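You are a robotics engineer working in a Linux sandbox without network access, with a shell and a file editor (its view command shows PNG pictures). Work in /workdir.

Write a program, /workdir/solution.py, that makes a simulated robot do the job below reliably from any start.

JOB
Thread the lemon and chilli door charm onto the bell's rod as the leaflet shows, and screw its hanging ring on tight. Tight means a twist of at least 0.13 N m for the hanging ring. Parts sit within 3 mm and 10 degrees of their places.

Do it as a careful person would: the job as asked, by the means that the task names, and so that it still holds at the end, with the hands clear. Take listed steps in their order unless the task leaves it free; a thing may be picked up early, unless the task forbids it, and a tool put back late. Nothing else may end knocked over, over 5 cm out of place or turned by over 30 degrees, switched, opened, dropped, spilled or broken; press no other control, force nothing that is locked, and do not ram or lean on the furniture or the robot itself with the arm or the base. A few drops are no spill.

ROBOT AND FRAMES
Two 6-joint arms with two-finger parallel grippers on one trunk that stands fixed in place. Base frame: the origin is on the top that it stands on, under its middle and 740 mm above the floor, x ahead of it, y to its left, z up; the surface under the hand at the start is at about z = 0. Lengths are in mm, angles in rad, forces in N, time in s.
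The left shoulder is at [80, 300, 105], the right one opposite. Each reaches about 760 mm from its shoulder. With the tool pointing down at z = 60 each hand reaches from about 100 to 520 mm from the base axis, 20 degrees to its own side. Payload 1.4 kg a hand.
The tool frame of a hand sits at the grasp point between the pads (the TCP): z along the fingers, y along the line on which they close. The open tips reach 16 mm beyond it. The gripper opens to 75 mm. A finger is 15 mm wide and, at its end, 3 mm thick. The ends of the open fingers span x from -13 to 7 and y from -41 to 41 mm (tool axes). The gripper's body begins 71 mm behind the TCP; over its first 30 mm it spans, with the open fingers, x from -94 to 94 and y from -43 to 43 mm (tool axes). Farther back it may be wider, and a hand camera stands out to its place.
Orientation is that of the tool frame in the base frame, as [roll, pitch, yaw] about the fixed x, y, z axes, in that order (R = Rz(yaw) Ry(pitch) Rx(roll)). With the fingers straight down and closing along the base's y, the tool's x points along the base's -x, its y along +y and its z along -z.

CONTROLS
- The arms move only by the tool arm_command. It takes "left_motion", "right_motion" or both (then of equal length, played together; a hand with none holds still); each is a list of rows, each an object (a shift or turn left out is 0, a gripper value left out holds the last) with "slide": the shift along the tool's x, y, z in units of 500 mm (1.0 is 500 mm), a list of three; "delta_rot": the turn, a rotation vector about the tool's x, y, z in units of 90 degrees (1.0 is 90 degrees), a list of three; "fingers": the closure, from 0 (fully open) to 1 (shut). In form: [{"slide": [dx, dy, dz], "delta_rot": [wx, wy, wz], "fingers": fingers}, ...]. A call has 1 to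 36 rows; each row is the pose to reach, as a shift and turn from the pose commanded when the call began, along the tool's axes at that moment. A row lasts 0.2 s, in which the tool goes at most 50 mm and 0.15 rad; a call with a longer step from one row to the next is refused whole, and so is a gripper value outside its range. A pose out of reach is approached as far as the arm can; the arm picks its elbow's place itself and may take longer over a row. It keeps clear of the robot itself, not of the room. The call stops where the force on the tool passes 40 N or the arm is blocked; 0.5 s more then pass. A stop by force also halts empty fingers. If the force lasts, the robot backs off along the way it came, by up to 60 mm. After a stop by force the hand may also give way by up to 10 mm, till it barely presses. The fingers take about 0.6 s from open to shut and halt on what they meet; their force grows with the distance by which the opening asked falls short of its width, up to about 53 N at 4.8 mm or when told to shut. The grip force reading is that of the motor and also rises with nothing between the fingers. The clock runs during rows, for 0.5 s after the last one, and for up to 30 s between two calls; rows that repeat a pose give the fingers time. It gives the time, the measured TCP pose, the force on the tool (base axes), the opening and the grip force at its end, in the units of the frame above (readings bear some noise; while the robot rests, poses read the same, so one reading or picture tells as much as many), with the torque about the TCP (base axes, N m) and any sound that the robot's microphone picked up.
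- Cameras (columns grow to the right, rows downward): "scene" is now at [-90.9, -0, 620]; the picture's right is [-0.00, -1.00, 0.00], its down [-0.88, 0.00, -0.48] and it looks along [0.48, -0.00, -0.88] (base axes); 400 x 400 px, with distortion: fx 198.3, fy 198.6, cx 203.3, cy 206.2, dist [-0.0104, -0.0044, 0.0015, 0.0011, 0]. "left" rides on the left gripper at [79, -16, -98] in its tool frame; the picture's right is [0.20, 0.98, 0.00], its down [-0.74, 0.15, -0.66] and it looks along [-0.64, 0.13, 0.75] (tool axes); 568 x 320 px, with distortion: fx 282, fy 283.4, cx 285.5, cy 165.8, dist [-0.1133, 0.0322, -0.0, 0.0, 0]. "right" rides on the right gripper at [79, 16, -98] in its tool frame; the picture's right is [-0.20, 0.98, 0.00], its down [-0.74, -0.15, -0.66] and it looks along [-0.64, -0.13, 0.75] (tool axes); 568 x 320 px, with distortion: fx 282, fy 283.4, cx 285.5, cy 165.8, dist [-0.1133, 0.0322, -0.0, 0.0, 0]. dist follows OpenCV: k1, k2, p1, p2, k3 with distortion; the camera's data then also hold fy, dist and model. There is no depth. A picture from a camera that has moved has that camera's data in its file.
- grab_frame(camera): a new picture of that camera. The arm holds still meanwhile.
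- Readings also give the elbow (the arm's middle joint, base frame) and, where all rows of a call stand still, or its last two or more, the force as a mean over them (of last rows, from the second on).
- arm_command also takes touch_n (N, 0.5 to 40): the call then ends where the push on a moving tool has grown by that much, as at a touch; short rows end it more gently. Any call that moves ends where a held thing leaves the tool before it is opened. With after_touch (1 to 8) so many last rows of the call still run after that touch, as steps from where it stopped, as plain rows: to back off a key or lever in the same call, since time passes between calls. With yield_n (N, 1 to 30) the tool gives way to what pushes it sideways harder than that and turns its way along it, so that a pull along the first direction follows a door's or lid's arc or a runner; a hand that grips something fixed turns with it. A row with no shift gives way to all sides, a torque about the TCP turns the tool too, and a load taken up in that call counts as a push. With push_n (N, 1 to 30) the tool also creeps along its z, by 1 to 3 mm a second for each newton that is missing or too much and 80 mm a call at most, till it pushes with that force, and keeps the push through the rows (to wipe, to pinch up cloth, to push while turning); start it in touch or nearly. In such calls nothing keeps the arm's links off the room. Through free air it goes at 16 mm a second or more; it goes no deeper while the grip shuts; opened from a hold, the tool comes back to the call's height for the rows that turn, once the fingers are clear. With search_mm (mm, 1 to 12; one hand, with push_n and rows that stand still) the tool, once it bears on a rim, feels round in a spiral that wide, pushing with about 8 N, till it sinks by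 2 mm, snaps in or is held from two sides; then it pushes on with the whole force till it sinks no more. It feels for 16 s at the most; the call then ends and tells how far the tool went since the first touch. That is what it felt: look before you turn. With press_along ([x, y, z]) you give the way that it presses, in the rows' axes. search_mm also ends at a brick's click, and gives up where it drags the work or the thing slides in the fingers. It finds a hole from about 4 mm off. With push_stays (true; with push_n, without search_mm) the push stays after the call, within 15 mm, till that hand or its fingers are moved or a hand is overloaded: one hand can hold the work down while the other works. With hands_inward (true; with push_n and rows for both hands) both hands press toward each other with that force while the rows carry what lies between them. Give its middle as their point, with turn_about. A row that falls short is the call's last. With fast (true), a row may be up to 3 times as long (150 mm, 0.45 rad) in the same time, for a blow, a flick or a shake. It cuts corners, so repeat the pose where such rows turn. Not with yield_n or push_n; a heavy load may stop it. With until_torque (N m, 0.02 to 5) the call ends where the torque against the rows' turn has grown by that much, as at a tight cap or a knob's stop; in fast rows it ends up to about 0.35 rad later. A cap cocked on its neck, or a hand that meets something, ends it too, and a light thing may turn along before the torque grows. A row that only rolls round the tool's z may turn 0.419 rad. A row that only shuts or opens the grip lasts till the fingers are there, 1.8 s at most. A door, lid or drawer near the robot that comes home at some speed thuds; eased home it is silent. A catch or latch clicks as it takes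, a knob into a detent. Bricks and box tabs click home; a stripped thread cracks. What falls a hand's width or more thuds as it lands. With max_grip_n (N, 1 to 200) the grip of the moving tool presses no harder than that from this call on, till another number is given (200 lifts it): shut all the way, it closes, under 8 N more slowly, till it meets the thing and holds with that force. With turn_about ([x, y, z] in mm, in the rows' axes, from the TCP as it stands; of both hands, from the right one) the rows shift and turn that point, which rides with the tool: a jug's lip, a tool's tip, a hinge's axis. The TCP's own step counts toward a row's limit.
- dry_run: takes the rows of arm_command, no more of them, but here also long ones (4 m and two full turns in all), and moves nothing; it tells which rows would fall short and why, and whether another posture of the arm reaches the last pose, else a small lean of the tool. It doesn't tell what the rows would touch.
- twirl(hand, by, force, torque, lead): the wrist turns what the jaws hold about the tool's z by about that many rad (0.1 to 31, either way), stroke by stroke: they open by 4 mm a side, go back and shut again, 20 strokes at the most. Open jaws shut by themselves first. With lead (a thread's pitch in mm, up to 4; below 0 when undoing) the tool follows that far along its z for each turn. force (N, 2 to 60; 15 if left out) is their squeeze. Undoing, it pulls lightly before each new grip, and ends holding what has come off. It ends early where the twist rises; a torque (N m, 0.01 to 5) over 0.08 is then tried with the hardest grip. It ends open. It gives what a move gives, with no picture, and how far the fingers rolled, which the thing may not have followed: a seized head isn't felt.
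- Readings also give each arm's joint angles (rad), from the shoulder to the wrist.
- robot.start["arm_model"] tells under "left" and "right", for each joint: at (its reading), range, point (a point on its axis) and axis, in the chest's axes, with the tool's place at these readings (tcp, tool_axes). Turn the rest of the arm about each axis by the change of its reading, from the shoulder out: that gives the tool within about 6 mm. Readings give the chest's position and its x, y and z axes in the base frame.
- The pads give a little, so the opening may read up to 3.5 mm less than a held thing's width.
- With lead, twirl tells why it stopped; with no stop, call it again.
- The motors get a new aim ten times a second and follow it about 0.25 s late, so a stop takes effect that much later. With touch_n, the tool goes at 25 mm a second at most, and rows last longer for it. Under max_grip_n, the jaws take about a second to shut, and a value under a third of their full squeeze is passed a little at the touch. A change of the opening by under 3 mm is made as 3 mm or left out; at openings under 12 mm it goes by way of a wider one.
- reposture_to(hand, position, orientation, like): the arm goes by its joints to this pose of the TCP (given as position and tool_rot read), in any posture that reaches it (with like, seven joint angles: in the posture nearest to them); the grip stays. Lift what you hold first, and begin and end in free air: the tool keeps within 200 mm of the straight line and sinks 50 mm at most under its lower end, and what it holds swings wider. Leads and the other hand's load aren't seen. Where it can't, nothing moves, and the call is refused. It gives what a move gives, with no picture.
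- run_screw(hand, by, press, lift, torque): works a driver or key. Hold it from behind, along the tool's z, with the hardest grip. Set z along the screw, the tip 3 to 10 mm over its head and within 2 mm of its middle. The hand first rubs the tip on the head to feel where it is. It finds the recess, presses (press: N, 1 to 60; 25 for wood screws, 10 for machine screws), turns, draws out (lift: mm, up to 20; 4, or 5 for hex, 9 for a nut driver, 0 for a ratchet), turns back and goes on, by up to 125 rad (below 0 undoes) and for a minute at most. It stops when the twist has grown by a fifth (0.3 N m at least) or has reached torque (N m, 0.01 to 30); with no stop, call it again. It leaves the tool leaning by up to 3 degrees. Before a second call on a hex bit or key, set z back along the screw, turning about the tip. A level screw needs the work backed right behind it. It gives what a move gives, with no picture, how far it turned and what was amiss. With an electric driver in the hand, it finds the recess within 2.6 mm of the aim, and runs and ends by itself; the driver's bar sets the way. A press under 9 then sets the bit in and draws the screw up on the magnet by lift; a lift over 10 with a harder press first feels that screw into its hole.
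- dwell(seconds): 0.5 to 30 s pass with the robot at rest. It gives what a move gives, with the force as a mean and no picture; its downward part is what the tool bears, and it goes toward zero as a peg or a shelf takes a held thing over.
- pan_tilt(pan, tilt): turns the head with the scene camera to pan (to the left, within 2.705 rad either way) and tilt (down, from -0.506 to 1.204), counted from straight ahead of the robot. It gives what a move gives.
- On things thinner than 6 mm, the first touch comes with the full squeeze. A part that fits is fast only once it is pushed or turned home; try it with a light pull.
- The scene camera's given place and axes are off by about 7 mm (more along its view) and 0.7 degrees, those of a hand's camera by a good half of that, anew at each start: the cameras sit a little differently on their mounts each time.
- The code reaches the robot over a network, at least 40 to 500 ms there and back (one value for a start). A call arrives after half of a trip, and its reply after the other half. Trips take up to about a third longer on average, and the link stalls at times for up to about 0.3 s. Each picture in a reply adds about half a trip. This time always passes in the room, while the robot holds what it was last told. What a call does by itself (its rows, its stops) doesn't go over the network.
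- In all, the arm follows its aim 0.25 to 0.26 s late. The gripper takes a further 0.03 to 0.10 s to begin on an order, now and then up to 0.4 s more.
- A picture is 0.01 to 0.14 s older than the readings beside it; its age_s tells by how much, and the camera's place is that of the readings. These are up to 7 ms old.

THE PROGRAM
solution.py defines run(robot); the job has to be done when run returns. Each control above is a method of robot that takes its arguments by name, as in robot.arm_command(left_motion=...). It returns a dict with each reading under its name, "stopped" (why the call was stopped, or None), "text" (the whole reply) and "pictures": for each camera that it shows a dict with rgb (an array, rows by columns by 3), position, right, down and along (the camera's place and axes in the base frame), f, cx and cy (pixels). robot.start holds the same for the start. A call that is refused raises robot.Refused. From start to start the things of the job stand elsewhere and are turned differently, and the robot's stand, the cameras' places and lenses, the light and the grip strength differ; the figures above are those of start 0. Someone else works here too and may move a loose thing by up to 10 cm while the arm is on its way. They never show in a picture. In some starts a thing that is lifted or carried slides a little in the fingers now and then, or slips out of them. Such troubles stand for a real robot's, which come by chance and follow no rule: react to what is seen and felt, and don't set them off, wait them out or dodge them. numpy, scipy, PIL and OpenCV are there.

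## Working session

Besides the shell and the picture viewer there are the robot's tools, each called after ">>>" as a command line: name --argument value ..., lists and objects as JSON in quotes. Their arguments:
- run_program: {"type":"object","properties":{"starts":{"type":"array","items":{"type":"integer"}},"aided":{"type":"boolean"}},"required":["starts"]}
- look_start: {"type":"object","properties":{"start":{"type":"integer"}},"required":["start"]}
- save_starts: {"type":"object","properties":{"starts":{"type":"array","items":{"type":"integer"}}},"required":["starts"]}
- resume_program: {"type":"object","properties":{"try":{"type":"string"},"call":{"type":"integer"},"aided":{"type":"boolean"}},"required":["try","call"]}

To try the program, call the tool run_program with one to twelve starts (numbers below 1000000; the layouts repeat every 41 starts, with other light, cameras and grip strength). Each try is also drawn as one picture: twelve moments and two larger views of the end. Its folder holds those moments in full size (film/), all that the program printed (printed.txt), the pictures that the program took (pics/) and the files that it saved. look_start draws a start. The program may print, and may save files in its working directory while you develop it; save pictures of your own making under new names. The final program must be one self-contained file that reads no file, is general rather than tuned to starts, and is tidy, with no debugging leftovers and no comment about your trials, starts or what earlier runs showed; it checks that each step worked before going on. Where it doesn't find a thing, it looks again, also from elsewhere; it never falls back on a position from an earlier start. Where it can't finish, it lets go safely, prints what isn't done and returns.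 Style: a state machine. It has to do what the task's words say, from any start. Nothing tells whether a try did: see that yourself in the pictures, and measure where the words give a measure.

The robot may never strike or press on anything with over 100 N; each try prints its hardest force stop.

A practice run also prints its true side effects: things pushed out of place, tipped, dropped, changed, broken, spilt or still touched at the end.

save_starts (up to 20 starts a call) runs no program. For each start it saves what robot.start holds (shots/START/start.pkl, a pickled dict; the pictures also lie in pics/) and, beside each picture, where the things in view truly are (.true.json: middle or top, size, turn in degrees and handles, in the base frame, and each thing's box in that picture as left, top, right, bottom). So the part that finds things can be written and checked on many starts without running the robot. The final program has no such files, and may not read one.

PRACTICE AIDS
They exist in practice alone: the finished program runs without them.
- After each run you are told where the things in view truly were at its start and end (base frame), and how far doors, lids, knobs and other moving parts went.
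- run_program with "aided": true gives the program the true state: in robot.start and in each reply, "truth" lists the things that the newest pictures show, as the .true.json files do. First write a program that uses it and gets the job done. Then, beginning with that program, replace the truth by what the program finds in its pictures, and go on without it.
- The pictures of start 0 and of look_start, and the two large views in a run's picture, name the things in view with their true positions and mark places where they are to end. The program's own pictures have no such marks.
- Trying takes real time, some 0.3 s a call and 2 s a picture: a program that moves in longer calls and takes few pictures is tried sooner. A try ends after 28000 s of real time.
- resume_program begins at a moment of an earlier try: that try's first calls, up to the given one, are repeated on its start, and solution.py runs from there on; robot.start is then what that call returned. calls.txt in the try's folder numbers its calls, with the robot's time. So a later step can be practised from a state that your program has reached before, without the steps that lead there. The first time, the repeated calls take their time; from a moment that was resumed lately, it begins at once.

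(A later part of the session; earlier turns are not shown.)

```bash
cd /workdir && cat src/30_shapes.py src/40_vision.py
```

```text
# ------------------------------------------------------------------------------ colours
# Each function tells from 0 to 1 how well white-balanced pixels match a material.

def tints(rgb):
    """Log ratios of red and of blue to green, and the brightness (the table's is about 1)."""
    logs = np.log(rgb + 0.03)
    return logs[..., 0] - logs[..., 1], logs[..., 2] - logs[..., 1], rgb[..., 1]


def yellow(rgb):
    r, b, _ = tints(rgb)
    return ramp(b, -0.45, -0.75) * ramp(r, 0.30, 0.20) * ramp(r, -0.25, -0.12)


def brass(rgb):
    r, b, _ = tints(rgb)
    return ramp(b + r, -0.22, -0.42) * ramp(r, 0.02, 0.10) * ramp(r, 0.65, 0.5)


def wood(rgb):
    r, b, _ = tints(rgb)
    return ramp(r, 0.09, 0.18) * ramp(r, 0.8, 0.6) * ramp(b + r, -0.5, -0.3) * ramp(b, 0.05, -0.05)


def red(rgb):
    r, b, _ = tints(rgb)
    return ramp(r + b, 0.25, 0.5) * ramp(r, 0.3, 0.5)


def green(rgb):
    r, b, _ = tints(rgb)
    return ramp(r, -0.12, -0.3) * ramp(b, -0.1, -0.3)


def black(rgb):
    r, b, v = tints(rgb)
    return ramp(v, 0.55, 0.38) * ramp(np.abs(r), 0.22, 0.12) * ramp(b, -0.2, -0.08)


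# ------------------------------------------------------------------------------ shapes

class Shape:
    """A union of convex pieces of one colour; each piece is given by its corners."""

    def __init__(self, colour, pieces):
        self.colour, self.corners = colour, np.vstack(pieces)
        ends = np.cumsum([len(piece) for piece in pieces])
        self.pieces = np.split(np.arange(ends[-1]), ends[:-1])


def box(low, high):
    return np.array(list(itertools.product(*zip(low, high))), float)


def hoop(middle, normal, radius, count=24):
    across = turned(swing(Z, normal), X) if normal[2] > -0.999 else X
    spokes = turned(rot(unit(normal), np.arange(count) * 2 * np.pi / count), across)
    return np.asarray(middle, float) + radius * spokes


def lathe(*profile, count=32):
    """A convex solid of revolution about z from (radius, z) pairs."""
    return np.vstack([hoop(z * Z, Z, radius, count) for radius, z in profile])


def tube(spine):
    """Convex pieces along a spine of (x, y, z, radius) rows."""
    spine = np.array(spine, float)
    ahead = unit(np.gradient(spine[:, :3], axis=0))
    hoops = [hoop(row[:3], way, row[3], 16) for row, way in zip(spine, ahead)]
    return [np.vstack(pair) for pair in zip(hoops, hoops[1:])]


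def balls_along(a, b, radius, count):
    return np.c_[np.linspace(a, b, count), np.full(count, radius)]


def moved_balls(T, balls):
    middles = mapped(T, balls[:, :3])
    return np.concatenate([middles, np.broadcast_to(balls[:, 3:], middles.shape[:-1] + (1,))], -1)


# ------------------------------------------------------------------------------ the things
# Block, board, tray and leaflet have their origin on the table and y away from the robot.

BLOCK_HALF, BLOCK_TOP = np.array([65.0, 65.0]), 20.0
BOARD_HALF, BOARD_TOP = np.array([85.0, 80.0]), 10.0
TRAY_HALF, TRAY_FLOOR, TRAY_RIM = np.array([85.0, 120.0]), 4.0, 12.0
BELL_TOP, ROD_TOP = 62.0, 208.0
BLOCK = [Shape(wood, [box([*-BLOCK_HALF, 0], [*BLOCK_HALF, BLOCK_TOP]),
                      lathe((37, BLOCK_TOP), (37, 28))])]
BOARD = [Shape(wood, [box([*-BOARD_HALF, 0], [*BOARD_HALF, BOARD_TOP])])]
PEG_BALLS = np.array([[x, y, z, 3.5] for x, y in [(-40, 35), (45, 35), (0, -45)]
                      for z in (15, 21)])
BELL_BALLS = np.vstack([[[0, 0, 28, 28], [0, 0, 43, 20]],
                        np.c_[hoop(20 * Z, Z, 30, 16), np.full(16, 9)]])
ROD_BALLS = balls_along(BELL_TOP * Z, (ROD_TOP - 3) * Z, 3.5, 28)

# The card leans back.  Its print, as cells of little (+) and much (#) ink, identifies it.
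LEAFLET_SIZE, LEAFLET_FOOT, LEAFLET_LEAN = np.array([420.0, 297.0]), -96.0, 30.5 * DEG
LEAFLET_PRINT = """
    .++.+.+++.+.....++++......................
    .++++++++.+.++++++#+......................
    .+.......+.....##+.....+#+.....++#......+.
    ...............++......+.........+........
    ............#+......##......#+......++....
    ............#+.....+##......#.......#+....
    ....+.......+.......+.......#.......#+....
    ....##......##......++......#+......##....
    .+.....+++.....++#.....+.#.....++.........
    .+...............+............++..........
    ....#+......#+......++.......+............
    ...+##......##......##......+#............
    ....#+......#+......++....................
    ....#+......#+......++.....+#++...........
    .....................+++.+###++...........
    ..........#+.................+##+.........
    .........###+.............+.########+.....
    ..........##.............############.....
    ..........##.............###########......
    ..........##................######........
    ..........+...................++..........""".split()


def rod_shapes(bare_from):
    return [Shape(brass, [lathe((2.5, bare_from), (2.5, ROD_TOP - 3), (1, ROD_TOP), count=16)])]


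# A part has its origin in the middle of its hole, and the hole along z.
#   half: half the hole's length       width: how far the fingers stay apart on it
#   pinch: the point that is gripped   depth: where along the fingers that point lies
#   spins: the directions about z from which it can be gripped (None: it is round)
#   rest: its axes when it lies on a flat top, and its origin's height then
Kind = namedtuple("Kind", "name shapes balls half width pinch depth spins rest")

POD = np.array([[-30.8, 2.7, 0, 4.2], [-27.8, 2.6, 0, 7.2], [-20.8, 1.7, 0, 8.4],
                [-10.8, 0.8, 0, 8.2], [1.2, 0.3, 0, 8.4], [11.2, 0.7, 0, 8.0],
                [21.2, 1.9, 0, 7.0], [31.2, 3.8, 0, 5.2], [41.2, 6.4, 0, 3.1],
                [52.4, 10.2, 0, 0.7]])
STEM = np.array([[-31.5, 2.2, 0, 2.9], [-38, 3.8, 0, 2.0], [-44.5, 9.5, 0, 1.7]])
EYE = np.array([[12.1 * np.sin(a), 0, 20.8 + 12.1 * np.cos(a), 2.8]
                for a in np.arange(-1, 26) * 15 * DEG])


def chilli(name, colour):
    pod = [np.clip(piece, [-99, -99, -7], [99, 99, 7]) for piece in tube(POD)]
    balls = np.vstack([POD, STEM, (POD[2:-1] + POD[3:]) / 2])
    balls[:, 3] = np.clip(balls[:, 3], 2, 7.5)
    return Kind(name, [Shape(colour, pod), Shape(green, tube(STEM))], balls, 7.0, 16.6,
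                np.zeros(3), 10.0, (0, np.pi), (np.eye(3), 7.0))


BEAD = Kind("coal bead", [Shape(black, [lathe((6, -8), (11.5, -4), (11.5, 4), (6, 8))])],
            np.c_[hoop(0 * Z, Z, 4.5, 6), np.full(6, 8)], 8.0, 23.0,
            np.zeros(3), 9.0, None, (np.eye(3), 8.0))
LEMON = Kind("lemon", [Shape(yellow, [lathe(*[(22.65 * np.cos(a) ** 0.85, 25.7 * np.sin(a))
                                              for a in np.linspace(-1.38, 1.38, 17)])])],
             balls_along(-3 * Z, 3 * Z, 22.5, 2), 25.0, 45.0,
             np.zeros(3), 5.0, None, (np.eye(3), 25.0))
GREEN, RED = chilli("green chilli", green), chilli("red chilli", red)
RING = Kind("hanging ring", [Shape(brass, [lathe((7.45, -6.5), (7.45, 7.2))] + tube(EYE)[1:-1])],
            np.vstack([[[0, 0, 0, 8]], EYE[1:-2:2]]), 6.5, 29.8,
            20.8 * Z, 11.0, (-np.pi / 2, np.pi / 2), (rot(X, 100 * DEG), 8.4))

# The leaflet's steps, with each chilli's turn about the rod as its view from above shows it.
STEPS = [(BEAD, None), (LEMON, None), (GREEN, 1 * DEG), (RED, 170 * DEG), (GREEN, 15.5 * DEG),
         (RED, 186.5 * DEG), (GREEN, -9 * DEG), (RING, None)]
TIGHT_NM = 0.13


class Part:
    def __init__(self, kind, T):
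        self.kind, self.pose = kind, T

    def balls(self):
        return moved_balls(self.pose, self.kind.balls)


# ------------------------------------------------------------------------------ the hands

def finger_pieces(width):
    """The convex pieces of both fingers' ends in the tool frame, as the own camera sees them."""
    sections = [(14.8, -5.3, 6.55, 0.0, 2.9, 2.9), (-10.6, -28.4, 5.95, 0.85, 7.8, 3.1),
                (-57.2, -71.0, 5.2, 5.2, 28.0, 11.2)]
    pieces = []
    for side in (1, -1):
        cuts = [[[x, side * (width / 2 + y), z]
                 for x, y in [(far, inner), (near, inner), (near, outer), (far, far_outer)]]
                for z, far, near, inner, outer, far_outer in sections]
        pieces += [np.vstack(pair) for pair in zip(cuts, cuts[1:])]
    return pieces


def hand_pieces(width):
    """Convex pieces that take in all of the hand that can show in a picture."""
    roots = [np.vstack([box([-99, side * width / 2, -70], [9, side * (width / 2 + 33), -54]),
                        box([-99, side * width / 2, -46], [9, side * (width / 2 + 20), -41])])
             for side in (1, -1)]
    return finger_pieces(width) + roots + [box([-99, -48, -90], [12, 48, -66])]


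def finger_balls():
    """Balls that fill a finger whose inner face is at y = 0."""
    rows = []
    for z, radius in [(14.5, 1.5), (10, 2), (5, 2.5), (-1, 3.2), (-8, 4), (-17, 5.5), (-28, 8),
                      (-42, 11.5), (-58, 16)]:
        far = np.interp(z, [-46, -41, -30, -15.5, 16], [-99, -80, -55, -36, -4.5]) + 0.7 * radius
        near = 7 - 0.7 * radius
        count = int((near - far) / max(1.7 * radius, 4.5)) + 2
        rows.append(balls_along([far, radius, z], [near, radius, z], radius, count))
    return np.vstack(rows)


FINGER_BALLS = finger_balls()


def hand_balls(side, width):
    finger = FINGER_BALLS + [0, width / 2, 0, 0]
    rail = [[x, y, -81, 17] for x in (-85, -58, -30, -3) for y in (-30, 0, 30)]
    motor = [[-44, 0, z, 33] for z in (-112, -135)]
    stalk = balls_along([-10, -5 * side, -130], [70, -15 * side, -110], 8, 7)
    return np.vstack([finger, finger * [1, -1, 1, 1], rail, motor, stalk,
                      [[86, -17.4 * side, -106, 17]]])
# ------------------------------------------------------------------------------ pictures

def white_balance(picture):
    """Channel gains that make the table in a camera's picture grey."""
    rgb = picture["rgb"].reshape(-1, 3) / 140.0
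    r, b, v = tints(rgb)
    plain = (np.abs(r) < 0.3) & (np.abs(b) < 0.3) & (v > np.median(v)) & (v < 1.7)
    return np.exp(-np.array([np.median(r[plain]), 0, np.median(b[plain])]))


class View:
    """A picture, with the pose of its camera and the spread of that pose's error."""

    def __init__(self, picture, camera, gains, spread=(0.5, 0.1 * DEG)):
        self.pose, self.spread = camera, np.repeat(spread, 3)
        self.focal = np.array([picture["f"], picture["fy"]])
        self.middle = np.array([picture["cx"], picture["cy"]])
        self.lens = np.array(picture["dist"], float)
        image = cv2.GaussianBlur(picture["rgb"].astype(np.float32), (0, 0), 0.6) * gains
        self.image = (image / np.percentile(image[..., 1], 75)).astype(np.float32)
        self.size = np.array(image.shape[1::-1])
        self.hidden = np.zeros(image.shape[:2], np.uint8)

    def flat(self, points):
        """Pinhole coordinates of points."""
        seen = (points - place(self.pose)) @ axes(self.pose)
        return seen[..., :2] / np.maximum(seen[..., 2:], 3)

    def pixels(self, points):
        k1, k2, p1, p2, k3 = self.lens
        xy = np.clip(self.flat(points), -4, 4)
        x, y = xy[..., 0], xy[..., 1]
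        r = np.minimum(x * x + y * y, 2.2)
        bent = xy * (1 + r * (k1 + r * (k2 + r * k3)))[..., None]
        bent += np.stack([2 * p1 * x * y + p2 * (r + 2 * x * x),
                          p1 * (r + 2 * y * y) + 2 * p2 * x * y], -1)
        return bent * self.focal + self.middle

    def rays(self, pixels):
        matrix = np.c_[np.diag([*self.focal, 0])[:, :2], [*self.middle, 1]]
        xy = cv2.undistortPoints(np.reshape(pixels, (-1, 1, 2)).astype(float), matrix, self.lens)
        return unit(np.c_[xy[:, 0], np.ones(len(xy))]) @ axes(self.pose).T

    def on_level(self, pixels, z):
        """Where the pixels' rays meet the level z; far away if they point above the horizon."""
        rays, eye = self.rays(pixels), place(self.pose)
        return eye + rays * ((eye[2] - z) / np.maximum(-rays[:, 2:], 1e-3))

    def scale(self, point):
        """Pixels per mm at a point."""
        return self.focal[0] / np.maximum(dot(point - place(self.pose), self.pose[:3, 2]), 3)

    def pick(self, image, pixels):
        at = np.clip(np.rint(pixels).astype(int), 0, self.size - 1)
        return image[at[..., 1], at[..., 0]]

    def shows(self, pixels, border=3):
        inside = np.all((pixels > border) & (pixels < self.size - 1 - border), axis=-1)
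        return inside & (self.pick(self.hidden, pixels) == 0)

    def cover(self, pieces, margin=0):
        """A mask of convex pieces, given by their corners, grown by a margin in pixels."""
        mask = np.zeros_like(self.hidden)
        for corners in pieces:
            hull = cv2.convexHull(self.flat(corners).astype(np.float32), returnPoints=False)[:, 0]
            rim = np.linspace(corners[hull], corners[np.roll(hull, -1)], 4, endpoint=False)
            polygon = self.pixels(rim.transpose(1, 0, 2).reshape(-1, 3))
            cv2.fillPoly(mask, [np.rint(polygon * 8).astype(np.int32)], 1, shift=3)
        return grown(mask, margin)

    def silhouette(self, shapes, T, margin=0):
        return self.cover([mapped(T, shape.corners[piece])
                           for shape in shapes for piece in shape.pieces], margin)

    def outline(self, shape, T):
        """Evenly spaced points on the visible outline of a shape, their pixels and normals."""
        corners = mapped(T, shape.corners)
        flat = self.flat(corners) * self.focal
        hulls = [piece[cv2.convexHull(flat[piece].astype(np.float32), returnPoints=False)[:, 0]]
                 for piece in shape.pieces]
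        a, b = np.concatenate(hulls), np.concatenate([np.roll(hull, -1) for hull in hulls])
        length = np.clip(norm(flat[b] - flat[a]), 1e-9, 900)
        way = unit(flat[b] - flat[a])
        outward, ends = np.c_[way[:, 1], -way[:, 0]], np.cumsum(length)
        marks = np.arange(0.7, ends[-1], 2.5)
        edge = np.searchsorted(ends, marks)
        share = ((ends[edge] - marks) / length[edge])[:, None]
        points = corners[a[edge]] * share + corners[b[edge]] * (1 - share)
        pixels = self.pixels(points)
        keep = self.shows(pixels)
        if len(hulls) > 1:
            probe = self.flat(points) * self.focal + 0.7 * outward[edge]
            beyond = probe @ outward.T - dot(flat[a], outward)
            firsts = np.cumsum([0] + [len(hull) for hull in hulls[:-1]])
            keep &= np.maximum.reduceat(beyond, firsts, axis=1).min(axis=1) > 0
        along = unit(self.pixels(points + 0.01 * unit(corners[b] - corners[a])[edge]) - pixels)
        return points[keep], pixels[keep], np.c_[along[:, 1], -along[:, 0]][keep]

    def edges(self, pixels, normals, colour, reach):
        """For each outline pixel, the way along its normal to where the colour ends, and how
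        clear that edge is (0 to 1)."""
        steps = np.arange(-reach - 2.5, reach + 2.6, 0.5)
        line = pixels[:, None] + normals[:, None] * steps[:, None]
        seen = cv2.remap(self.image, line.astype(np.float32), None, cv2.INTER_LINEAR,
                         borderMode=cv2.BORDER_REPLICATE)
        like, change = colour(seen), norm(seen[:, 6:-2] - seen[:, 2:-6])
        before, here, after = change[:, :-2], change[:, 1:-1], change[:, 2:]
        contrast = here / (norm(seen[:, 5:-5]) + 0.3)
        clear = ramp(contrast, 0.03, 0.16) * ((here >= before) & (here > after))
        clear *= np.maximum(like[:, :-10], like[:, 2:-8]) * self.shows(line[:, 5:-5], 1)
        clear *= 1 - 0.7 * like[:, 10:]
        best = np.argmax(clear * (1 + contrast) / (1 + (steps[5:-5] / reach) ** 2), axis=1)
        at = np.arange(len(pixels)), best
        bend = np.minimum(before[at] - 2 * here[at] + after[at], -1e-6)
        between = np.clip((before[at] - after[at]) / (2 * bend), -1, 1)
        return steps[5:-5][best] + 0.5 * between, clear[at]

    def pull(self, points, normals):
        """How far each point's pixel goes along its normal for a mm along x, y and z."""
        moves = self.pixels(points[:, None] + 0.01 * np.eye(3)) - self.pixels(points)[:, None]
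        return dot(moves, normals[:, None]) / 0.01


def grown(mask, margin):
    kernel = cv2.getStructuringElement(cv2.MORPH_ELLIPSE, (2 * abs(margin) + 1,) * 2)
    return cv2.dilate(mask, kernel) if margin >= 0 else cv2.erode(mask, kernel)


# ------------------------------------------------------------------------------ outline fit

class Body:
    """Shapes at a guessed pose, with the spread of that guess (shifts, then turns)."""

    def __init__(self, shapes, guess, spread):
        self.shapes, self.guess, self.pose = shapes, guess, guess
        self.spread = np.repeat(spread, 3) if len(spread) == 2 else np.array(spread, float)
        self.support = 0.0            # share of the visible outline that lies on edges
        self.matched = 0              # outline points that lie on edges, in each view
        self.information = None       # what the edges alone tell about the pose


def fit(bodies, views, reaches=(10, 7, 5, 3, 2, 2)):
    """Move the bodies, and the cameras within their spread, till outlines lie on edges.

    Each body has one more unknown: by how many pixels blur swells its outline.  The cameras'
    fitted poses are returned; the views keep theirs.
    """
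    cameras, first = [view.pose for view in views], 7 * len(bodies)
    swell = np.zeros(len(bodies))
    prior = np.concatenate([np.r_[body.spread, 0.25] for body in bodies]
                           + [view.spread for view in views]) ** -2.0
    for reach in reaches:
        away = np.concatenate(
            [np.r_[step_between(b.guess, b.pose), s] for b, s in zip(bodies, swell)]
            + [step_between(camera, view.pose) for camera, view in zip(cameras, views)])
        blocks = []
        for i, body in enumerate(bodies):
            body.matched, total = np.zeros(len(views)), 1
            for (k, view), shape in itertools.product(enumerate(views), body.shapes):
                points, pixels, normals = view.outline(shape, body.pose)
                if len(points) == 0:
                    continue
                miss, clear = view.edges(pixels, normals, shape.colour, reach)
                miss, pull = miss - swell[i], view.pull(points, normals)
                rows = np.zeros((len(points), len(prior)))
                rows[:, 7 * i:7 * i + 7] = np.c_[
                    pull, np.cross(points - place(body.pose), pull), np.ones(len(points))]
                rows[:, first + 6 * k:first + 6 * k + 6] = -np.c_[
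                    pull, np.cross(points - place(view.pose), pull)]
                blocks.append((rows, miss, clear))
                body.matched[k] += np.sum(ramp(clear, 0.1, 0.4) * ramp(np.abs(miss), 1.6, 0.8))
                total += len(points)
            body.support = body.matched.sum() / total
        if not blocks:
            break
        rows, miss, clear = (np.concatenate(column) for column in zip(*blocks))
        step = np.zeros(len(prior))
        for width in (0.7 * reach, 0.45 * reach, 0.3 * reach):
            weight = clear / (1 + ((miss - rows @ step) / width) ** 2) ** 2 / max(1, width) ** 2
            normal = (rows.T * weight) @ rows
            step = np.linalg.solve(normal + np.diag(prior), rows.T @ (weight * miss) - prior * away)
        swell += step[6:first:7]
        for i, body in enumerate(bodies):
            own = slice(7 * i, 7 * i + 6)
            body.pose, body.information = nudged(body.pose, step[own]), normal[own, own]
        for view, own in zip(views, step[first:].reshape(-1, 6)):
            view.pose = nudged(view.pose, own)
    fitted = [view.pose for view in views]
    for view, camera in zip(views, cameras):
        view.pose = camera
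    return fitted
```

```bash
cd /workdir && cat src/50_room.py src/60_rig.py
```

```text
# ------------------------------------------------------------------------------ free space

SAFE_HEIGHT = 55.0                   # with the travel margin, this clears all that lies about
TRAVEL_MARGIN = 12.0


def arm_balls(arm, q, width=None, loaded=True):
    """Balls (n, m, 4) that fill an arm, its hand and its load in the postures q (n, 6)."""
    links = arm.true_links(q)
    hand = hand_balls(arm.side, arm.width if width is None else width)
    if loaded and arm.load is not None:
        hand = np.vstack([hand, moved_balls(arm.grasp, arm.load.kind.balls)])
    p = arm.point
    limbs = [(1, balls_along(0.7 * p[1] + 0.3 * p[2], p[2], 44, 5)),
             (2, balls_along(p[2], p[3], 40, 7)), (3, balls_along(p[3], p[4], 37, 3)),
             (4, balls_along(p[4], arm.wrist, 37, 2)[1:])]
    return np.concatenate([moved_balls(links[:, j], balls) for j, balls in limbs]
                          + [moved_balls(links[:, 5] @ arm.flange, hand)], axis=1)


def slab_gap(T, half, top, points):
    """Distance of points from a slab that lies on the table."""
    local = mapped(inverse(T), points)
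    beyond = np.concatenate([np.abs(local[..., :2]) - half, local[..., 2:] - top], axis=-1)
    return norm(np.maximum(beyond, 0)) + np.minimum(beyond.max(axis=-1), 0)


def ball_gap(balls, others):
    """The least gap between each set of balls (n, m, 4) and the other balls (k, 4)."""
    gaps = np.full(len(balls), 999.0)
    for i, own in enumerate(balls):
        low, high = own[:, :3].min(axis=0) - 110, own[:, :3].max(axis=0) + 110
        near = others[np.all((others[:, :3] > low) & (others[:, :3] < high), axis=1)]
        if len(near):
            gaps[i] = np.min(cdist(own[:, :3], near[:, :3]) - own[:, 3:] - near[:, 3])
    return gaps


class Room:
    """Where the things stand, and how far a posture keeps from them."""

    def __init__(self, arms):
        self.arms = arms
        self.block = self.rod = self.board = self.tray = self.leaflet = None
        self.loose = []               # parts that lie about
        self.threaded = []            # parts on the rod, from the bottom up

    def other(self, arm):
        return self.arms[arm is self.arms[0]]

    def leaflet_gap(self, points):
        x, y, z = np.moveaxis(mapped(inverse(self.leaflet), points), -1, 0)
        face = z * np.sin(LEAFLET_LEAN) - (y - LEAFLET_FOOT) * np.cos(LEAFLET_LEAN)
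        return np.maximum.reduce([face, np.abs(x) - LEAFLET_SIZE[0] / 2, z - 265])

    def floor(self, point):
        """The height of what lies under a point."""
        tops = [(self.block, BLOCK_HALF, BLOCK_TOP), (self.board, BOARD_HALF, BOARD_TOP),
                (self.tray, TRAY_HALF, TRAY_FLOOR)]
        return max([0.0] + [top for T, half, top in tops
                            if T is not None and slab_gap(T, half, 999, point) < 0])

    def gap(self, balls, floor=0.0, skip=()):
        """The least gap between each set of balls and the things, but for those to skip."""
        points = balls[..., :3]
        x, y, z = np.moveaxis(points, -1, 0)
        gaps = [z - floor, 610 - x, x + 200, 650 - np.abs(y), np.hypot(x + 15, y) - 50,
                self.leaflet_gap(points) - 6, slab_gap(self.block, BLOCK_HALF, BLOCK_TOP, points)]
        others = [moved_balls(self.block, BELL_BALLS)]
        for arm in self.arms:
            foot = pose(p=arm.point[0] * [1, 1, 0])
            gaps += [slab_gap(foot, np.array([38, 102]), 22, points),
                     slab_gap(foot, np.array([42, 48]), 70, points)]
        if self.board is not None:
            gaps.append(slab_gap(self.board, BOARD_HALF, BOARD_TOP, points))
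            others.append(moved_balls(self.board, PEG_BALLS))
        if self.tray is not None:
            hollow = -slab_gap(self.tray, TRAY_HALF - 8, 999, points)
            gaps += [slab_gap(self.tray, TRAY_HALF, TRAY_FLOOR, points),
                     np.maximum(slab_gap(self.tray, TRAY_HALF, TRAY_RIM, points), hollow)]
        if "rod" not in skip:
            others.append(moved_balls(self.rod, ROD_BALLS))
        others += [part.balls() for part in self.loose + self.threaded if part not in skip]
        solid = (np.minimum.reduce(gaps) - balls[..., 3]).min(axis=-1)
        return np.minimum(solid, ball_gap(balls, np.vstack(others)))

    def clearance(self, arm, q, width=None, floor=0.0, skip=(), loaded=True):
        """How far the arm keeps from everything in each of the postures q."""
        balls = arm_balls(arm, np.atleast_2d(q), width, loaded)
        gap = self.gap(balls, floor, skip)
        shoulder = balls_along(arm.point[0], arm.point[1], 55, 2)
        gap = np.minimum(gap, ball_gap(balls[:, 12:], shoulder))
        upper_arm = norm(balls[:, 15:, None, :3] - balls[:, None, :4, :3]) - balls[:, 15:, 3:] - 40
        gap = np.minimum(gap, upper_arm.min(axis=(1, 2)))
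        other = self.other(arm)
        if other not in skip:
            gap = np.minimum(gap, ball_gap(balls, arm_balls(other, other.q[None])[0]) - 5)
        return np.where(arm.leeway(q) > 0.015, gap, -999)

    def route(self, arm, start, goal, rng):
        """Postures between which straight joint moves lead freely from start to goal."""
        nodes = np.vstack([start, goal])
        needs = np.minimum(self.clearance(arm, nodes, floor=SAFE_HEIGHT) - 1.5, TRAVEL_MARGIN)

        def is_free(i, j):
            way = joint_line(arm, nodes[i], nodes[j], 12, 0.07)
            from_ends = (np.abs(way[:, None] - nodes[:2]) * JOINT_LEVER).sum(axis=-1)
            need = np.minimum(TRAVEL_MARGIN, (needs + 0.1 * from_ends).min(axis=1))
            return all(np.all(self.clearance(arm, way[k::4], floor=SAFE_HEIGHT) > need[k::4])
                       for k in range(min(4, len(way))))

        if is_free(0, 1):
            return nodes
        for count in (150, 500):
            nodes = np.vstack([nodes[:2], self.waypoints(arm, start, goal, count, rng)])
            cost = norm((nodes[:, None] - nodes) * JOINT_LEVER) + 40
            cost[0, 1] = cost[1, 0] = 0
            passed = set()
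            for _ in range(2 * count):
                before = dijkstra(cost, indices=1, return_predecessors=True)[1]
                if before[0] < 0:
                    break
                path = [0]
                while path[-1] != 1:
                    path.append(before[path[-1]])
                for i, j in zip(path, path[1:]):
                    if (i, j) not in passed and not is_free(i, j):
                        cost[i, j] = cost[j, i] = 0
                        break
                    passed.add((i, j))
                else:
                    return nodes[path]
        raise Setback(f"no free way for the {arm.name} arm")

    def waypoints(self, arm, start, goal, count, rng):
        ends = np.array([start, goal])
        share = rng.uniform(0, 1, (count, 1))
        a, b = place(arm.tool(ends))
        p = a + share * (b - a) + rng.normal(0, 70, (count, 3))
        p[:, 2] = rng.uniform(90, 330, count)
        azimuth = heading(p - arm.point[0]) + rng.uniform(-1.2, 1.2, count)
        q = np.vstack([arm.solve(pose(tool_axes(azimuth, rng.uniform(0, 1.4, count)), p)),
                       ends[rng.integers(2, size=count // 2)]
                       + rng.normal(0, 0.2, (count // 2, 6))])
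        q = q[arm.leeway(q) > 0.03]
        return q[self.clearance(arm, q, floor=SAFE_HEIGHT) > TRAVEL_MARGIN + 3]


JOINT_LEVER = np.array([400, 400, 300, 220, 180, 120])       # mm of travel for a rad, roughly


def step_count(A, B, mm, rad):
    step = step_between(A, B)
    return int(max(norm(step[:3]) / mm, norm(step[3:]) / rad)) + 1


def straight_line(A, B, mm, rad):
    """Poses from A (left out) to B in steps no longer than given."""
    count = step_count(A, B, mm, rad)
    return nudged(A, np.arange(1, count + 1)[:, None] / count * step_between(A, B))


def joint_line(arm, a, b, mm, rad):
    """Postures from a (left out) to b, in steps of the tool no longer than about those given."""
    rough = arm.reading(np.linspace(a, b, 9))
    steps = step_between(rough[:-1], rough[1:])
    count = int(8 * max(norm(steps[:, :3]).max() / mm, norm(steps[:, 3:]).max() / rad)) + 1
    return np.linspace(a, b, count + 1)[1:]
# ------------------------------------------------------------------------------ moving and looking

# A fading shake at the end of a move frees the joints from their friction.
SETTLING = np.array([(1 - k / 10) * np.array([np.cos(2.1 * k), np.sin(2.1 * k),
                                              np.cos(1.6 * k + 1)]) for k in range(1, 11)])
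GRIP_N = 25


class Rig:
    """The robot's controls, in terms of true poses and free paths."""

    def __init__(self, robot):
        self.robot = robot
        self.arms = [Arm("left", robot.start), Arm("right", robot.start)]
        self.room = Room(self.arms)
        self.gains = {name: white_balance(picture)
                      for name, picture in robot.start["pictures"].items()}
        self.rng = np.random.default_rng(0)
        self.stop = None              # why the last call ended early

    def command(self, arm, rows, **options):
        """One call for one arm.  Returns whether it ran to its end."""
        try:
            reply = self.robot.arm_command(**{arm.name + "_motion": rows}, **options)
        except self.robot.Refused as refusal:
            raise Setback(f"a move was refused: {refusal}") from refusal
        for each in self.arms:
            each.note(reply)
        short = [key for key in reply if "out of reach" in key]
        self.stop = reply["stopped"] or (short[0] if short else None)
        if self.stop:
            arm.aim = arm.read
        return not self.stop

    def play(self, arm, q, shake=0.0, **options):
        """Go through the postures q, a row for each; shake is the settling's size in mm."""
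        poses = arm.reading(np.atleast_2d(q))
        if np.any(shake):
            poses = np.concatenate([poses, shifted(poses[-1], shake * SETTLING)])
        for part in np.array_split(poses, len(poses) // 31 + 1):
            steps = inverse(arm.aim) @ part
            rows = [{"slide": list(shift / 500), "delta_rot": list(turn / (np.pi / 2))}
                    for shift, turn in zip(place(steps), rotvec(axes(steps)))]
            if not self.command(arm, rows, **options):
                return False
            arm.aim = part[-1]
        if np.min(shake) >= 1:
            arm.aim = nudged(arm.aim, 0.5 * step_between(arm.aim, arm.read))
        return True

    def aimed_at(self, arm):
        """The true pose that the last command stands for."""
        return arm.tool(arm.angles(arm.aim))

    def glide(self, arm, *goals, mm=12.0, rad=0.06, shake=0.0, **options):
        """Move the tool in straight lines.  Returns whether it got to the last goal."""
        corners = [self.aimed_at(arm), *goals]
        q = arm.solve(np.concatenate([straight_line(a, b, mm, rad)
                                      for a, b in zip(corners, corners[1:])]))
        if arm.leeway(q).min() < -0.02:
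            raise Setback(f"a straight move is out of the {arm.name} arm's reach")
        return self.play(arm, q, shake, **options)

    def travel(self, arm, goal, shake=1.5):
        """Go to a posture along a free path."""
        nodes = self.room.route(arm, arm.angles(arm.aim), goal, self.rng)
        way = np.vstack([joint_line(arm, a, b, 28, 0.1) for a, b in zip(nodes, nodes[1:])])
        if not self.play(arm, way, shake):
            raise Setback(f"the {arm.name} arm was stopped: {self.stop}")

    def set_opening(self, arm, width):
        closure = float(np.clip(1 - width / FULL_OPENING, 0, 1))
        self.command(arm, [{"fingers": closure}])

    def grip(self, arm, force=GRIP_N):
        self.command(arm, [{"fingers": 1.0}], max_grip_n=force)

    def park(self, arm):
        """Put the arm out to its side, clear of the other arm and of the scene camera's view."""
        azimuth = 50 * DEG * arm.side
        p = arm.point[0] * [1, 1, 0] + turned(rot(Z, azimuth), [250, 0, 170])
        goal = arm.solve(pose(tool_axes(azimuth, 25 * DEG), p))
        if np.abs(goal - arm.q).max() > 0.05:
            self.travel(arm, goal, shake=0)

    def look(self, arm):
        picture = self.robot.grab_frame(camera=arm.name)["pictures"][arm.name]
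        view = View(picture, arm.tool() @ arm.lens, self.gains[arm.name])
        hand = [mapped(arm.tool(), piece) for piece in hand_pieces(arm.width)]
        view.hidden = view.cover(hand, 3)
        return view

    def look_from_head(self):
        picture = self.robot.grab_frame(camera="scene")["pictures"]["scene"]
        return View(picture, camera_pose(picture), self.gains["scene"], (6, 0.6 * DEG))

    def viewpoints(self, arm, target, distances, tilts, below=(10, 22), aside=12, count=600):
        """Random postures in which the hand's camera sees a point beyond the fingertips.

        The ranges give its distance, the tool's tilt, and how many degrees the point lies below
        the camera's axis and to its side.
        """
        uniform = self.rng.uniform
        azimuth = heading(target - arm.point[0]) + uniform(-1.9, 1.9, count)
        R = tool_axes(azimuth, uniform(*tilts, count) * DEG)
        sight = unit(np.c_[np.tan(uniform(-aside, aside, count) * DEG),
                           -np.tan(uniform(*below, count) * DEG), np.ones(count)])
        in_tool = mapped(arm.lens, sight * uniform(*distances, (count, 1)))
        q = arm.solve(pose(R, target - turned(R, in_tool)))
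        return q[arm.leeway(q) > 0.05]

    def first_free(self, arm, q, merit):
        """Of the postures q, the one of most merit that keeps clear of everything."""
        for group in np.array_split(q[np.argsort(-merit)], len(q) // 20 + 1):
            if len(group):
                free = self.room.clearance(arm, group, floor=SAFE_HEIGHT) > TRAVEL_MARGIN + 3
                if free.any():
                    return group[np.argmax(free)]
        return None
```

```bash
cd /workdir && cat src/70_survey.py dev/d.py dev/hooks.py dev/e1.py
```

```text
# ------------------------------------------------------------------------------ the big things

def locate(view, probes, guesses, spread, rng):
    """The pose near the guesses at which the probes score best, and that score.

    A probe is a set of points on the thing, a weight for each, and the image that they sample.
    """
    def scores(poses):
        return sum(view.pick(image, view.pixels(mapped(poses, points))) @ weights
                   for points, weights, image in probes)

    score = np.concatenate([scores(part)
                            for part in np.array_split(guesses, len(guesses) // 1000 + 1)])
    for size in (1, 0.6, 0.35, 0.2):
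        best = guesses[np.argsort(-score)[:12]]
        steps = rng.normal(0, size, (40, len(best), 6)) * spread
        guesses = np.concatenate([best, nudged(best, steps).reshape(-1, 4, 4)])
        score = scores(guesses)
    return guesses[np.argmax(score)], score.max()


def frame_points(half, z, count=9):
    """Points round a level rectangle."""
    corners = np.array([[1, 1], [-1, 1], [-1, -1], [1, -1]]) * half
    flat = np.linspace(corners, np.roll(corners, -1, axis=0), count, endpoint=False)
    return np.c_[flat.reshape(-1, 2), np.full(4 * count, z)]


def probe(points, weight, image, blur=1.0):
    smooth = cv2.GaussianBlur(image.astype(np.float32), (0, 0), blur)
    return points, np.full(len(points), weight / len(points)), smooth


def slab_probes(view, half, top, blur):
    like = wood(view.image)
    return [probe(frame_points(half - 5, top), 1, like, blur),
            probe(frame_points(half + 6, top), -0.5, like, blur),
            probe(frame_points(half + 6, 0), -0.5, like, blur)]


def block_probes(view, blur=1.0):
    bell = np.vstack([hoop(32 * Z, Z, 12, 6), [[0, 0, 50]]])
    return slab_probes(view, BLOCK_HALF, BLOCK_TOP, blur) + [probe(bell, 0.4, brass(view.image))]


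def tray_probes(view):
    _, blue, level = tints(view.image)
    dip = cv2.morphologyEx(level, cv2.MORPH_BLACKHAT, np.ones((5, 5)))
    step = cv2.morphologyEx(level, cv2.MORPH_GRADIENT, np.ones((3, 3)))
    rim = ramp(dip, 0.02, 0.2) + ramp(step, 0.05, 0.35)
    bluish = ramp(blue, -0.02, 0.08)
    return [probe(frame_points(TRAY_HALF, 6, 12), 1, rim, 0.7),
            probe(frame_points(TRAY_HALF + 12, 0), -0.5, rim),
            probe(frame_points(TRAY_HALF - 12, TRAY_FLOOR), 0.5, bluish),
            probe(frame_points(TRAY_HALF + 12, 0), -0.5, bluish),
            probe(frame_points(TRAY_HALF - 12, TRAY_FLOOR), -2, wood(view.image))]


def leaflet_probes(view):
    ink = np.array([[".+#".index(cell) for cell in row] for row in LEAFLET_PRINT], float)
    down, across = grid(*[(np.arange(n) + 0.5) / n for n in ink.shape])
    card = np.c_[across - 0.5, 0 * down, 1 - down] * [LEAFLET_SIZE[0], 0, LEAFLET_SIZE[1]]
    points = mapped(pose(rot(X, -LEAFLET_LEAN), LEAFLET_FOOT * Y), card)
    darkest = view.image.min(axis=2)
    paper = cv2.morphologyEx(darkest, cv2.MORPH_CLOSE, np.ones((17, 17)))
    seen = cv2.GaussianBlur(1 - darkest / (paper + 0.02), (0, 0), 1.3)
    return [(points, (ink - ink.mean()).ravel() / ink.sum(), seen)]


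def standing(xs, ys, yaws, frame=np.eye(4)):
    """Poses on the table for all combinations of places and turns in a frame."""
    x, y, yaw = grid(xs, ys, yaws)
    return frame @ pose(rot(Z, yaw), np.c_[x, y, 0 * x])


def find_furniture(view, room, rng):
    """Find block, leaflet, board and tray in the scene camera's picture."""
    def find(name, probes, guesses, least):
        T, score = locate(view, probes, guesses, np.array([8, 8, 0, 0, 0, 4 * DEG]), rng)
        if score < least:
            raise Setback(f"the {name} is not in sight")
        return T

    def span(half, step):
        return np.arange(-half, half + 1, step)

    ahead = pose(rot(Z, -90 * DEG), [290, 0, 0])
    block = find("block", block_probes(view),
                 standing(span(350, 14), span(200, 14), span(40, 10) * DEG, ahead), 0.7)
    options = [block @ pose(rot(Z, quarter * np.pi / 2)) for quarter in (-1, 0, 1)]
    guesses = [standing(span(220, 20), 300 + span(90, 15), span(12, 6) * DEG, T) for T in options]
    room.leaflet = find("leaflet", leaflet_probes(view), np.concatenate(guesses), 0.06)
    room.block = room.rod = max(options, key=lambda T: T[:3, 1] @ room.leaflet[:3, 1])
    around = standing(span(340, 14), span(140, 14), span(24, 8) * DEG, room.block)
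    around = around[norm(place(around) - place(room.block)) > 135]
    room.board = find("board", slab_probes(view, BOARD_HALF, BOARD_TOP, 1.0), around, 0.45)
    room.tray = find("tray", tray_probes(view), around, 0.4)


# ------------------------------------------------------------------------------ calibration

# A fitted pose in the camera's frame; of the block from the posture q, or (q None) of the fingers.
Sighting = namedtuple("Sighting", "arm q seen weight")


def sighting(arm, q, view, body, noise):
    information = body.information + np.diag(body.spread ** -2.0)
    covariance = np.linalg.inv(information) + np.diag(np.repeat(noise, 3) ** 2)
    return Sighting(arm, q, inverse(view.pose) @ body.pose,
                    np.linalg.cholesky(np.linalg.inv(covariance)).T)


def sight_fingers(rig, arm):
    """Fit the open fingers in their own camera's picture; None if they don't stand out."""
    view = rig.look(arm)
    view.pose, view.spread = arm.lens, np.full(6, 1e-6)
    view.hidden[:] = 0
    view.hidden[235:] = 1
    shapes = [Shape(black, finger_pieces(arm.width))]
    bodies = [Body(shapes, pose(p=shift), (5, 0.6 * DEG))
              for shift in np.vstack([0 * Z, 4 * np.eye(3), -4 * np.eye(3)])]
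    for body in bodies:
        fit([body], [view], (16, 12, 8, 5, 3, 2, 2))
    body = max(bodies, key=lambda body: body.support)
    return sighting(arm, None, view, body, (0.4, 0.3 * DEG)) if body.support > 0.7 else None


def sight_block(rig, arm):
    """Fit block and rod in a hand camera's picture; None if they are not where expected."""
    view, block = rig.look(arm), rig.room.block
    view.spread = np.full(6, 1e-6)
    size = rig.rng.uniform(0, 1, (1500, 1))
    errors = about(place(view.pose), rot(rig.rng.normal(0, 5 * DEG, (1500, 3)) * size))
    guesses = shifted(errors @ block, rig.rng.normal(0, 8, (1500, 3)) * size)
    guess, _ = locate(view, block_probes(view, 2.5), guesses,
                      np.repeat([5, 1.5 * DEG], 3), rig.rng)
    body = Body(BLOCK, guess, (15, 5 * DEG))
    fit([body], [view], (12, 9, 6, 4, 3))
    body.shapes = BLOCK + rod_shapes(75)
    fit([body], [view], (12, 8, 5, 3, 2, 2))
    if body.support < 0.6:
        return None
    return sighting(arm, arm.q, view, body, (0.5, 0.12 * DEG))


def calibrate(room, sightings):
    """Set the arms' calibrations and the block's pose so that they explain the sightings."""
    first = room.block

    def misfits(x):
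        block = nudged(first, np.array([x[0], x[1], 0, 0, 0, x[2] / 100]))
        room.block = room.rod = block
        out = []
        for arm, values in zip(room.arms, x[3:].reshape(2, -1)):
            arm.set_calibration(values * arm.SPREAD)
            own = [s for s in sightings if s.arm is arm and s.q is not None]
            if own:
                seen = arm.tool(np.array([s.q for s in own])) @ arm.lens @ [s.seen for s in own]
                out += list(turned(np.array([s.weight for s in own]), step_between(block, seen)))
            out += [s.weight @ step_between(np.eye(4), arm.lens @ s.seen)
                    for s in sightings if s.arm is arm and s.q is None]
        return np.array(out)

    def residuals(x):
        errors = misfits(x)
        soft = (1 + (norm(errors) / 5) ** 2) ** -0.25
        return np.r_[(errors * soft[:, None]).ravel(), x[:3] / 20, x[3:]]

    guess = np.concatenate([np.zeros(3)] + [arm.calibration / arm.SPREAD for arm in room.arms])
    return norm(misfits(least_squares(residuals, guess, method="lm", ftol=1e-4).x))


def block_viewpoint(rig, arm, earlier):
    """A posture that shows block and rod whole and differs most from the earlier postures."""
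    block = rig.room.block
    q = rig.viewpoints(arm, mapped(block, 70 * Z), (250, 360), (-15, 45), (-2, 16), 22, 3000)
    points = mapped(block, np.vstack([BLOCK[0].corners[:8], ROD_TOP * Z]))
    seen = mapped(inverse(arm.tool(q) @ arm.lens), points)
    across, down = np.abs(seen[..., 0] / seen[..., 2]), seen[..., 1] / seen[..., 2]
    whole = np.all((across < 0.85) & (np.abs(down) < 0.52), axis=1)
    whole &= np.all(down[:, :8] < 0, axis=1)
    q = q[whole]
    if not earlier:
        return rig.first_free(arm, q, -norm(q - np.median(q, axis=0)))
    return rig.first_free(arm, q, norm(q[:, None] - np.array(earlier)).min(axis=1))
from S import *
import S,pickle,time,json,glob
from lib import show,load,th,ths
np.set_printoptions(precision=2,suppress=True,linewidth=170)
def start(k): return pickle.load(open(f'/workdir/shots/{k}/start.pkl','rb'))
def truth(k):
    T={}
    for f in glob.glob(f'/workdir/shots/{k}/pics/*.true.json'):
        for t in json.load(open(f))['things']: T[(t['name'],tuple(t['centre']))]=t
    return {'truth':list(T.values())}
def draw(view,items,at=None,r=None,px=400,cam=None,gam=.8):
    """items: (shapes,T); crop round a world point"""
    old=view.pose
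    if cam is not None: view.pose=cam
    im=(255*np.clip(view.image*.6,0,1)**gam).astype(np.uint8)
    im[view.hidden>0]=im[view.hidden>0]*[1,.8,1]
    if at is None: o=np.zeros(2);k=px/400*1.0; im=cv2.resize(im,None,fx=k,fy=k,interpolation=cv2.INTER_CUBIC)
    else:
        c=view.pixels(np.array(at,float)); rr=r*view.scale(np.array(at,float)); k=px/(2*rr); o=c-rr
        im=cv2.warpAffine(im,np.array([[k,0,(.5-o[0])*k-.5],[0,k,(.5-o[1])*k-.5]]),(px,px),flags=cv2.INTER_CUBIC)
    for shapes,T in items:
        for sh in shapes:
            p,u,n=view.outline(sh,T)
            if not len(p): continue
            m,c=view.edges(u,n,sh.colour,2)
            for a,cc,mm in zip((u-o+.5)*k-.5,c,m): cv2.circle(im,tuple(int(v) for v in np.rint(a*4)),3,(0,255,255) if cc>.25 and abs(mm)<1.2 else (255,0,255),-1,cv2.LINE_AA,2)
    view.pose=old
    return im
def fitshape(make,x0,sd,sets,iters=(6,5,4,3,3,2,2,2),say=True):
    """make(x)->shapes; sets: list of (body,views). joint fit of the shape by numeric differences"""
    x0=np.array(x0,float); x=x0.copy(); sd=np.broadcast_to(sd,x.shape)*1.
    for reach in iters:
        shapes=make(x); D=[[ (b.corners-a.corners)/1e-3 for a,b in zip(shapes,make(x+1e-3*e))] for e in np.eye(len(x))]
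        H=np.diag(sd**-2); g=-(x-x0)/sd**2; res=[]
        for body,views in sets:
            body.shapes=shapes; cams=fit([body],views,(reach,reach)); n=len(x)+6+6*len(views)
            A=np.zeros((n,n));b=np.zeros(n); pr=np.r_[np.zeros(len(x)),body.spread**-2,np.concatenate([v.spread**-2 for v in views])]
            aw=np.r_[np.zeros(len(x)),step_between(body.guess,body.pose),np.concatenate([step_between(v.pose,c) for v,c in zip(views,cams)])]
            for k,(v,c) in enumerate(zip(views,cams)):
                old=v.pose; v.pose=c
                for si,sh in enumerate(shapes):
                    p,u,nn=v.outline(sh,body.pose)
                    if not len(p): continue
                    m,cl=v.edges(u,nn,sh.colour,reach); pull=v.pull(p,nn); C=mapped(body.pose,sh.corners); fl=v.flat(C)
                    hs=[pc[cv2.convexHull((fl[pc]*v.focal).astype(np.float32),returnPoints=False)[:,0]] for pc in sh.pieces]
                    a=np.concatenate(hs);bb=np.concatenate([np.roll(h,-1) for h in hs]); e=C[bb]-C[a]
                    t=np.clip(dot(p[:,None]-C[a],e)/(dot(e,e)+1e-12),0,1); j=norm(C[a]+t[...,None]*e-p[:,None]).argmin(1); t=t[np.arange(len(p)),j][:,None]
                    r=np.zeros((len(p),n))
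                    for i in range(len(x)): r[:,i]=dot((D[i][si][a[j]]*(1-t)+D[i][si][bb[j]]*t)@axes(body.pose).T,pull)
                    r[:,len(x):len(x)+6]=np.c_[pull,np.cross(p-place(body.pose),pull)]; r[:,len(x)+6+6*k:len(x)+12+6*k]=-np.c_[pull,np.cross(p-place(c),pull)]
                    w=cl/(1+(m/(.5*reach))**2)**2; A+=(r.T*w)@r; b+=r.T@(w*m); res+=list(m[cl>.3])
                v.pose=old
            A+=np.diag(pr); b-=pr*aw; m=len(x); K=np.linalg.solve(A[m:,m:],np.c_[A[m:,:m],b[m:]])
            H+=A[:m,:m]-A[:m,m:]@K[:,:m]; g+=b[:m]-A[:m,m:]@K[:,m]
        x+=np.linalg.solve(H,g)
    if say: print('x',x,'\nsd',np.sqrt(np.diag(np.linalg.inv(H))),'medres',np.median(np.abs(res)).round(2),'support',np.mean([b.support for b,_ in sets]).round(2))
    return x
def shots(run):
    """[(camera, picture, readings)] of a recorded run"""
    L=load(run); r=L['start']; out=[]
    for i,(n,k,x) in enumerate(L['log']):
        if n=='grab_frame': out.append((k['camera'],x['pictures'][k['camera']],r,i+1,x.get('truth')))
        elif 'left_position' in x: r=x
    return L['start'],out
class Replay:
    class Refused(Exception): pass
    def __init__(s,run,strict=True):
        L=load(run); s.start=L['start']; s.log=L['log']; s.i=0; s.strict=strict; s.last=s.start.get('truth')
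    def __getattr__(s,n):
        def g(**k):
            if s.i>=len(s.log): raise SystemExit('end of log')
            a,b,r=s.log[s.i]; s.i+=1
            if a!=n: raise SystemExit(f'diverged at {s.i}: {n} vs {a}')
            if r.get('truth'): s.last=r['truth']
            return r
        return g
import pickle, time, traceback, sys
np.set_printoptions(precision=2, suppress=True, linewidth=170)
class Recorder:
    def __init__(s, robot): s._r=robot; s.start=robot.start; s.Refused=robot.Refused; s.log=[]; s.truth={}; s.t=0; s.see(robot.start)
    def see(s, r):
        s.t=r.get('t',s.t)
        if r.get('truth'): s.last=r['truth']
    def __getattr__(s, n):
        f=getattr(s._r,n)
        def g(**k):
            r=f(**k); s.log.append((n,k,{a:b for a,b in r.items() if a not in('text',) or n!='arm_command' or r.get('stopped') or 'sound' in b or 'heard' in b})); s.see(r); s.reply=r; return r
        return g
    def th(s,name): return [t for t in s.last if t['name']==name]
    def ths(s,*names): return ' | '.join(f"{t['name'].split()[-1]} {t['centre']} y{t['yaw']} t{t['tilt']}" for n in names for t in s.th(n))
    def save(s): pickle.dump(dict(start=s.start,log=s.log),open('log.pkl','wb'))
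def recorded(f):
    def run(robot):
        r=Recorder(robot); t=time.time()
        try: f(r)
        except Exception: print(traceback.format_exc()[-1500:])
        finally: r.save(); print('calls',len(r.log),'t',r.t,'real',round(time.time()-t),'cpu',round(time.process_time()))
    return run
def setup(robot,n=7,say=True):
    rig=Rig(robot); room=rig.room
    find_furniture(rig.look_from_head(),room,rig.rng)
    for arm in rig.arms: rig.park(arm)
    find_furniture(rig.look_from_head(),room,rig.rng)
    S=[]
    for arm in rig.arms:
        seen=[]
        s=sight_fingers(rig,arm)
        if s: S.append(s)
        else: print('no fingers')
        for k in range(n):
            q=block_viewpoint(rig,arm,seen); seen.append(q); rig.travel(arm,q); s=sight_block(rig,arm)
            if s is None: print('no block',arm.name,k); continue
            e=step_between(room.block,arm.tool()@arm.lens@s.seen); S.append(s); r=calibrate(room,S)
            if say: print(arm.name,q,'pred err',e[:3].round(1),(e[3:]/DEG).round(1),'res',r[-1].round(1),'land',(place(arm.read)-place(arm.reading(q))).round(1))
        rig.park(arm)
    print(r.round(1)); print(place(room.block),heading(room.block[:3,0])/DEG)
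    for arm in rig.arms: c=arm.calibration; print(c[:6]/DEG,c[6:9],c[9:12]/DEG,c[12:])
    return rig
@recorded
def run(robot): setup(robot,9)
```

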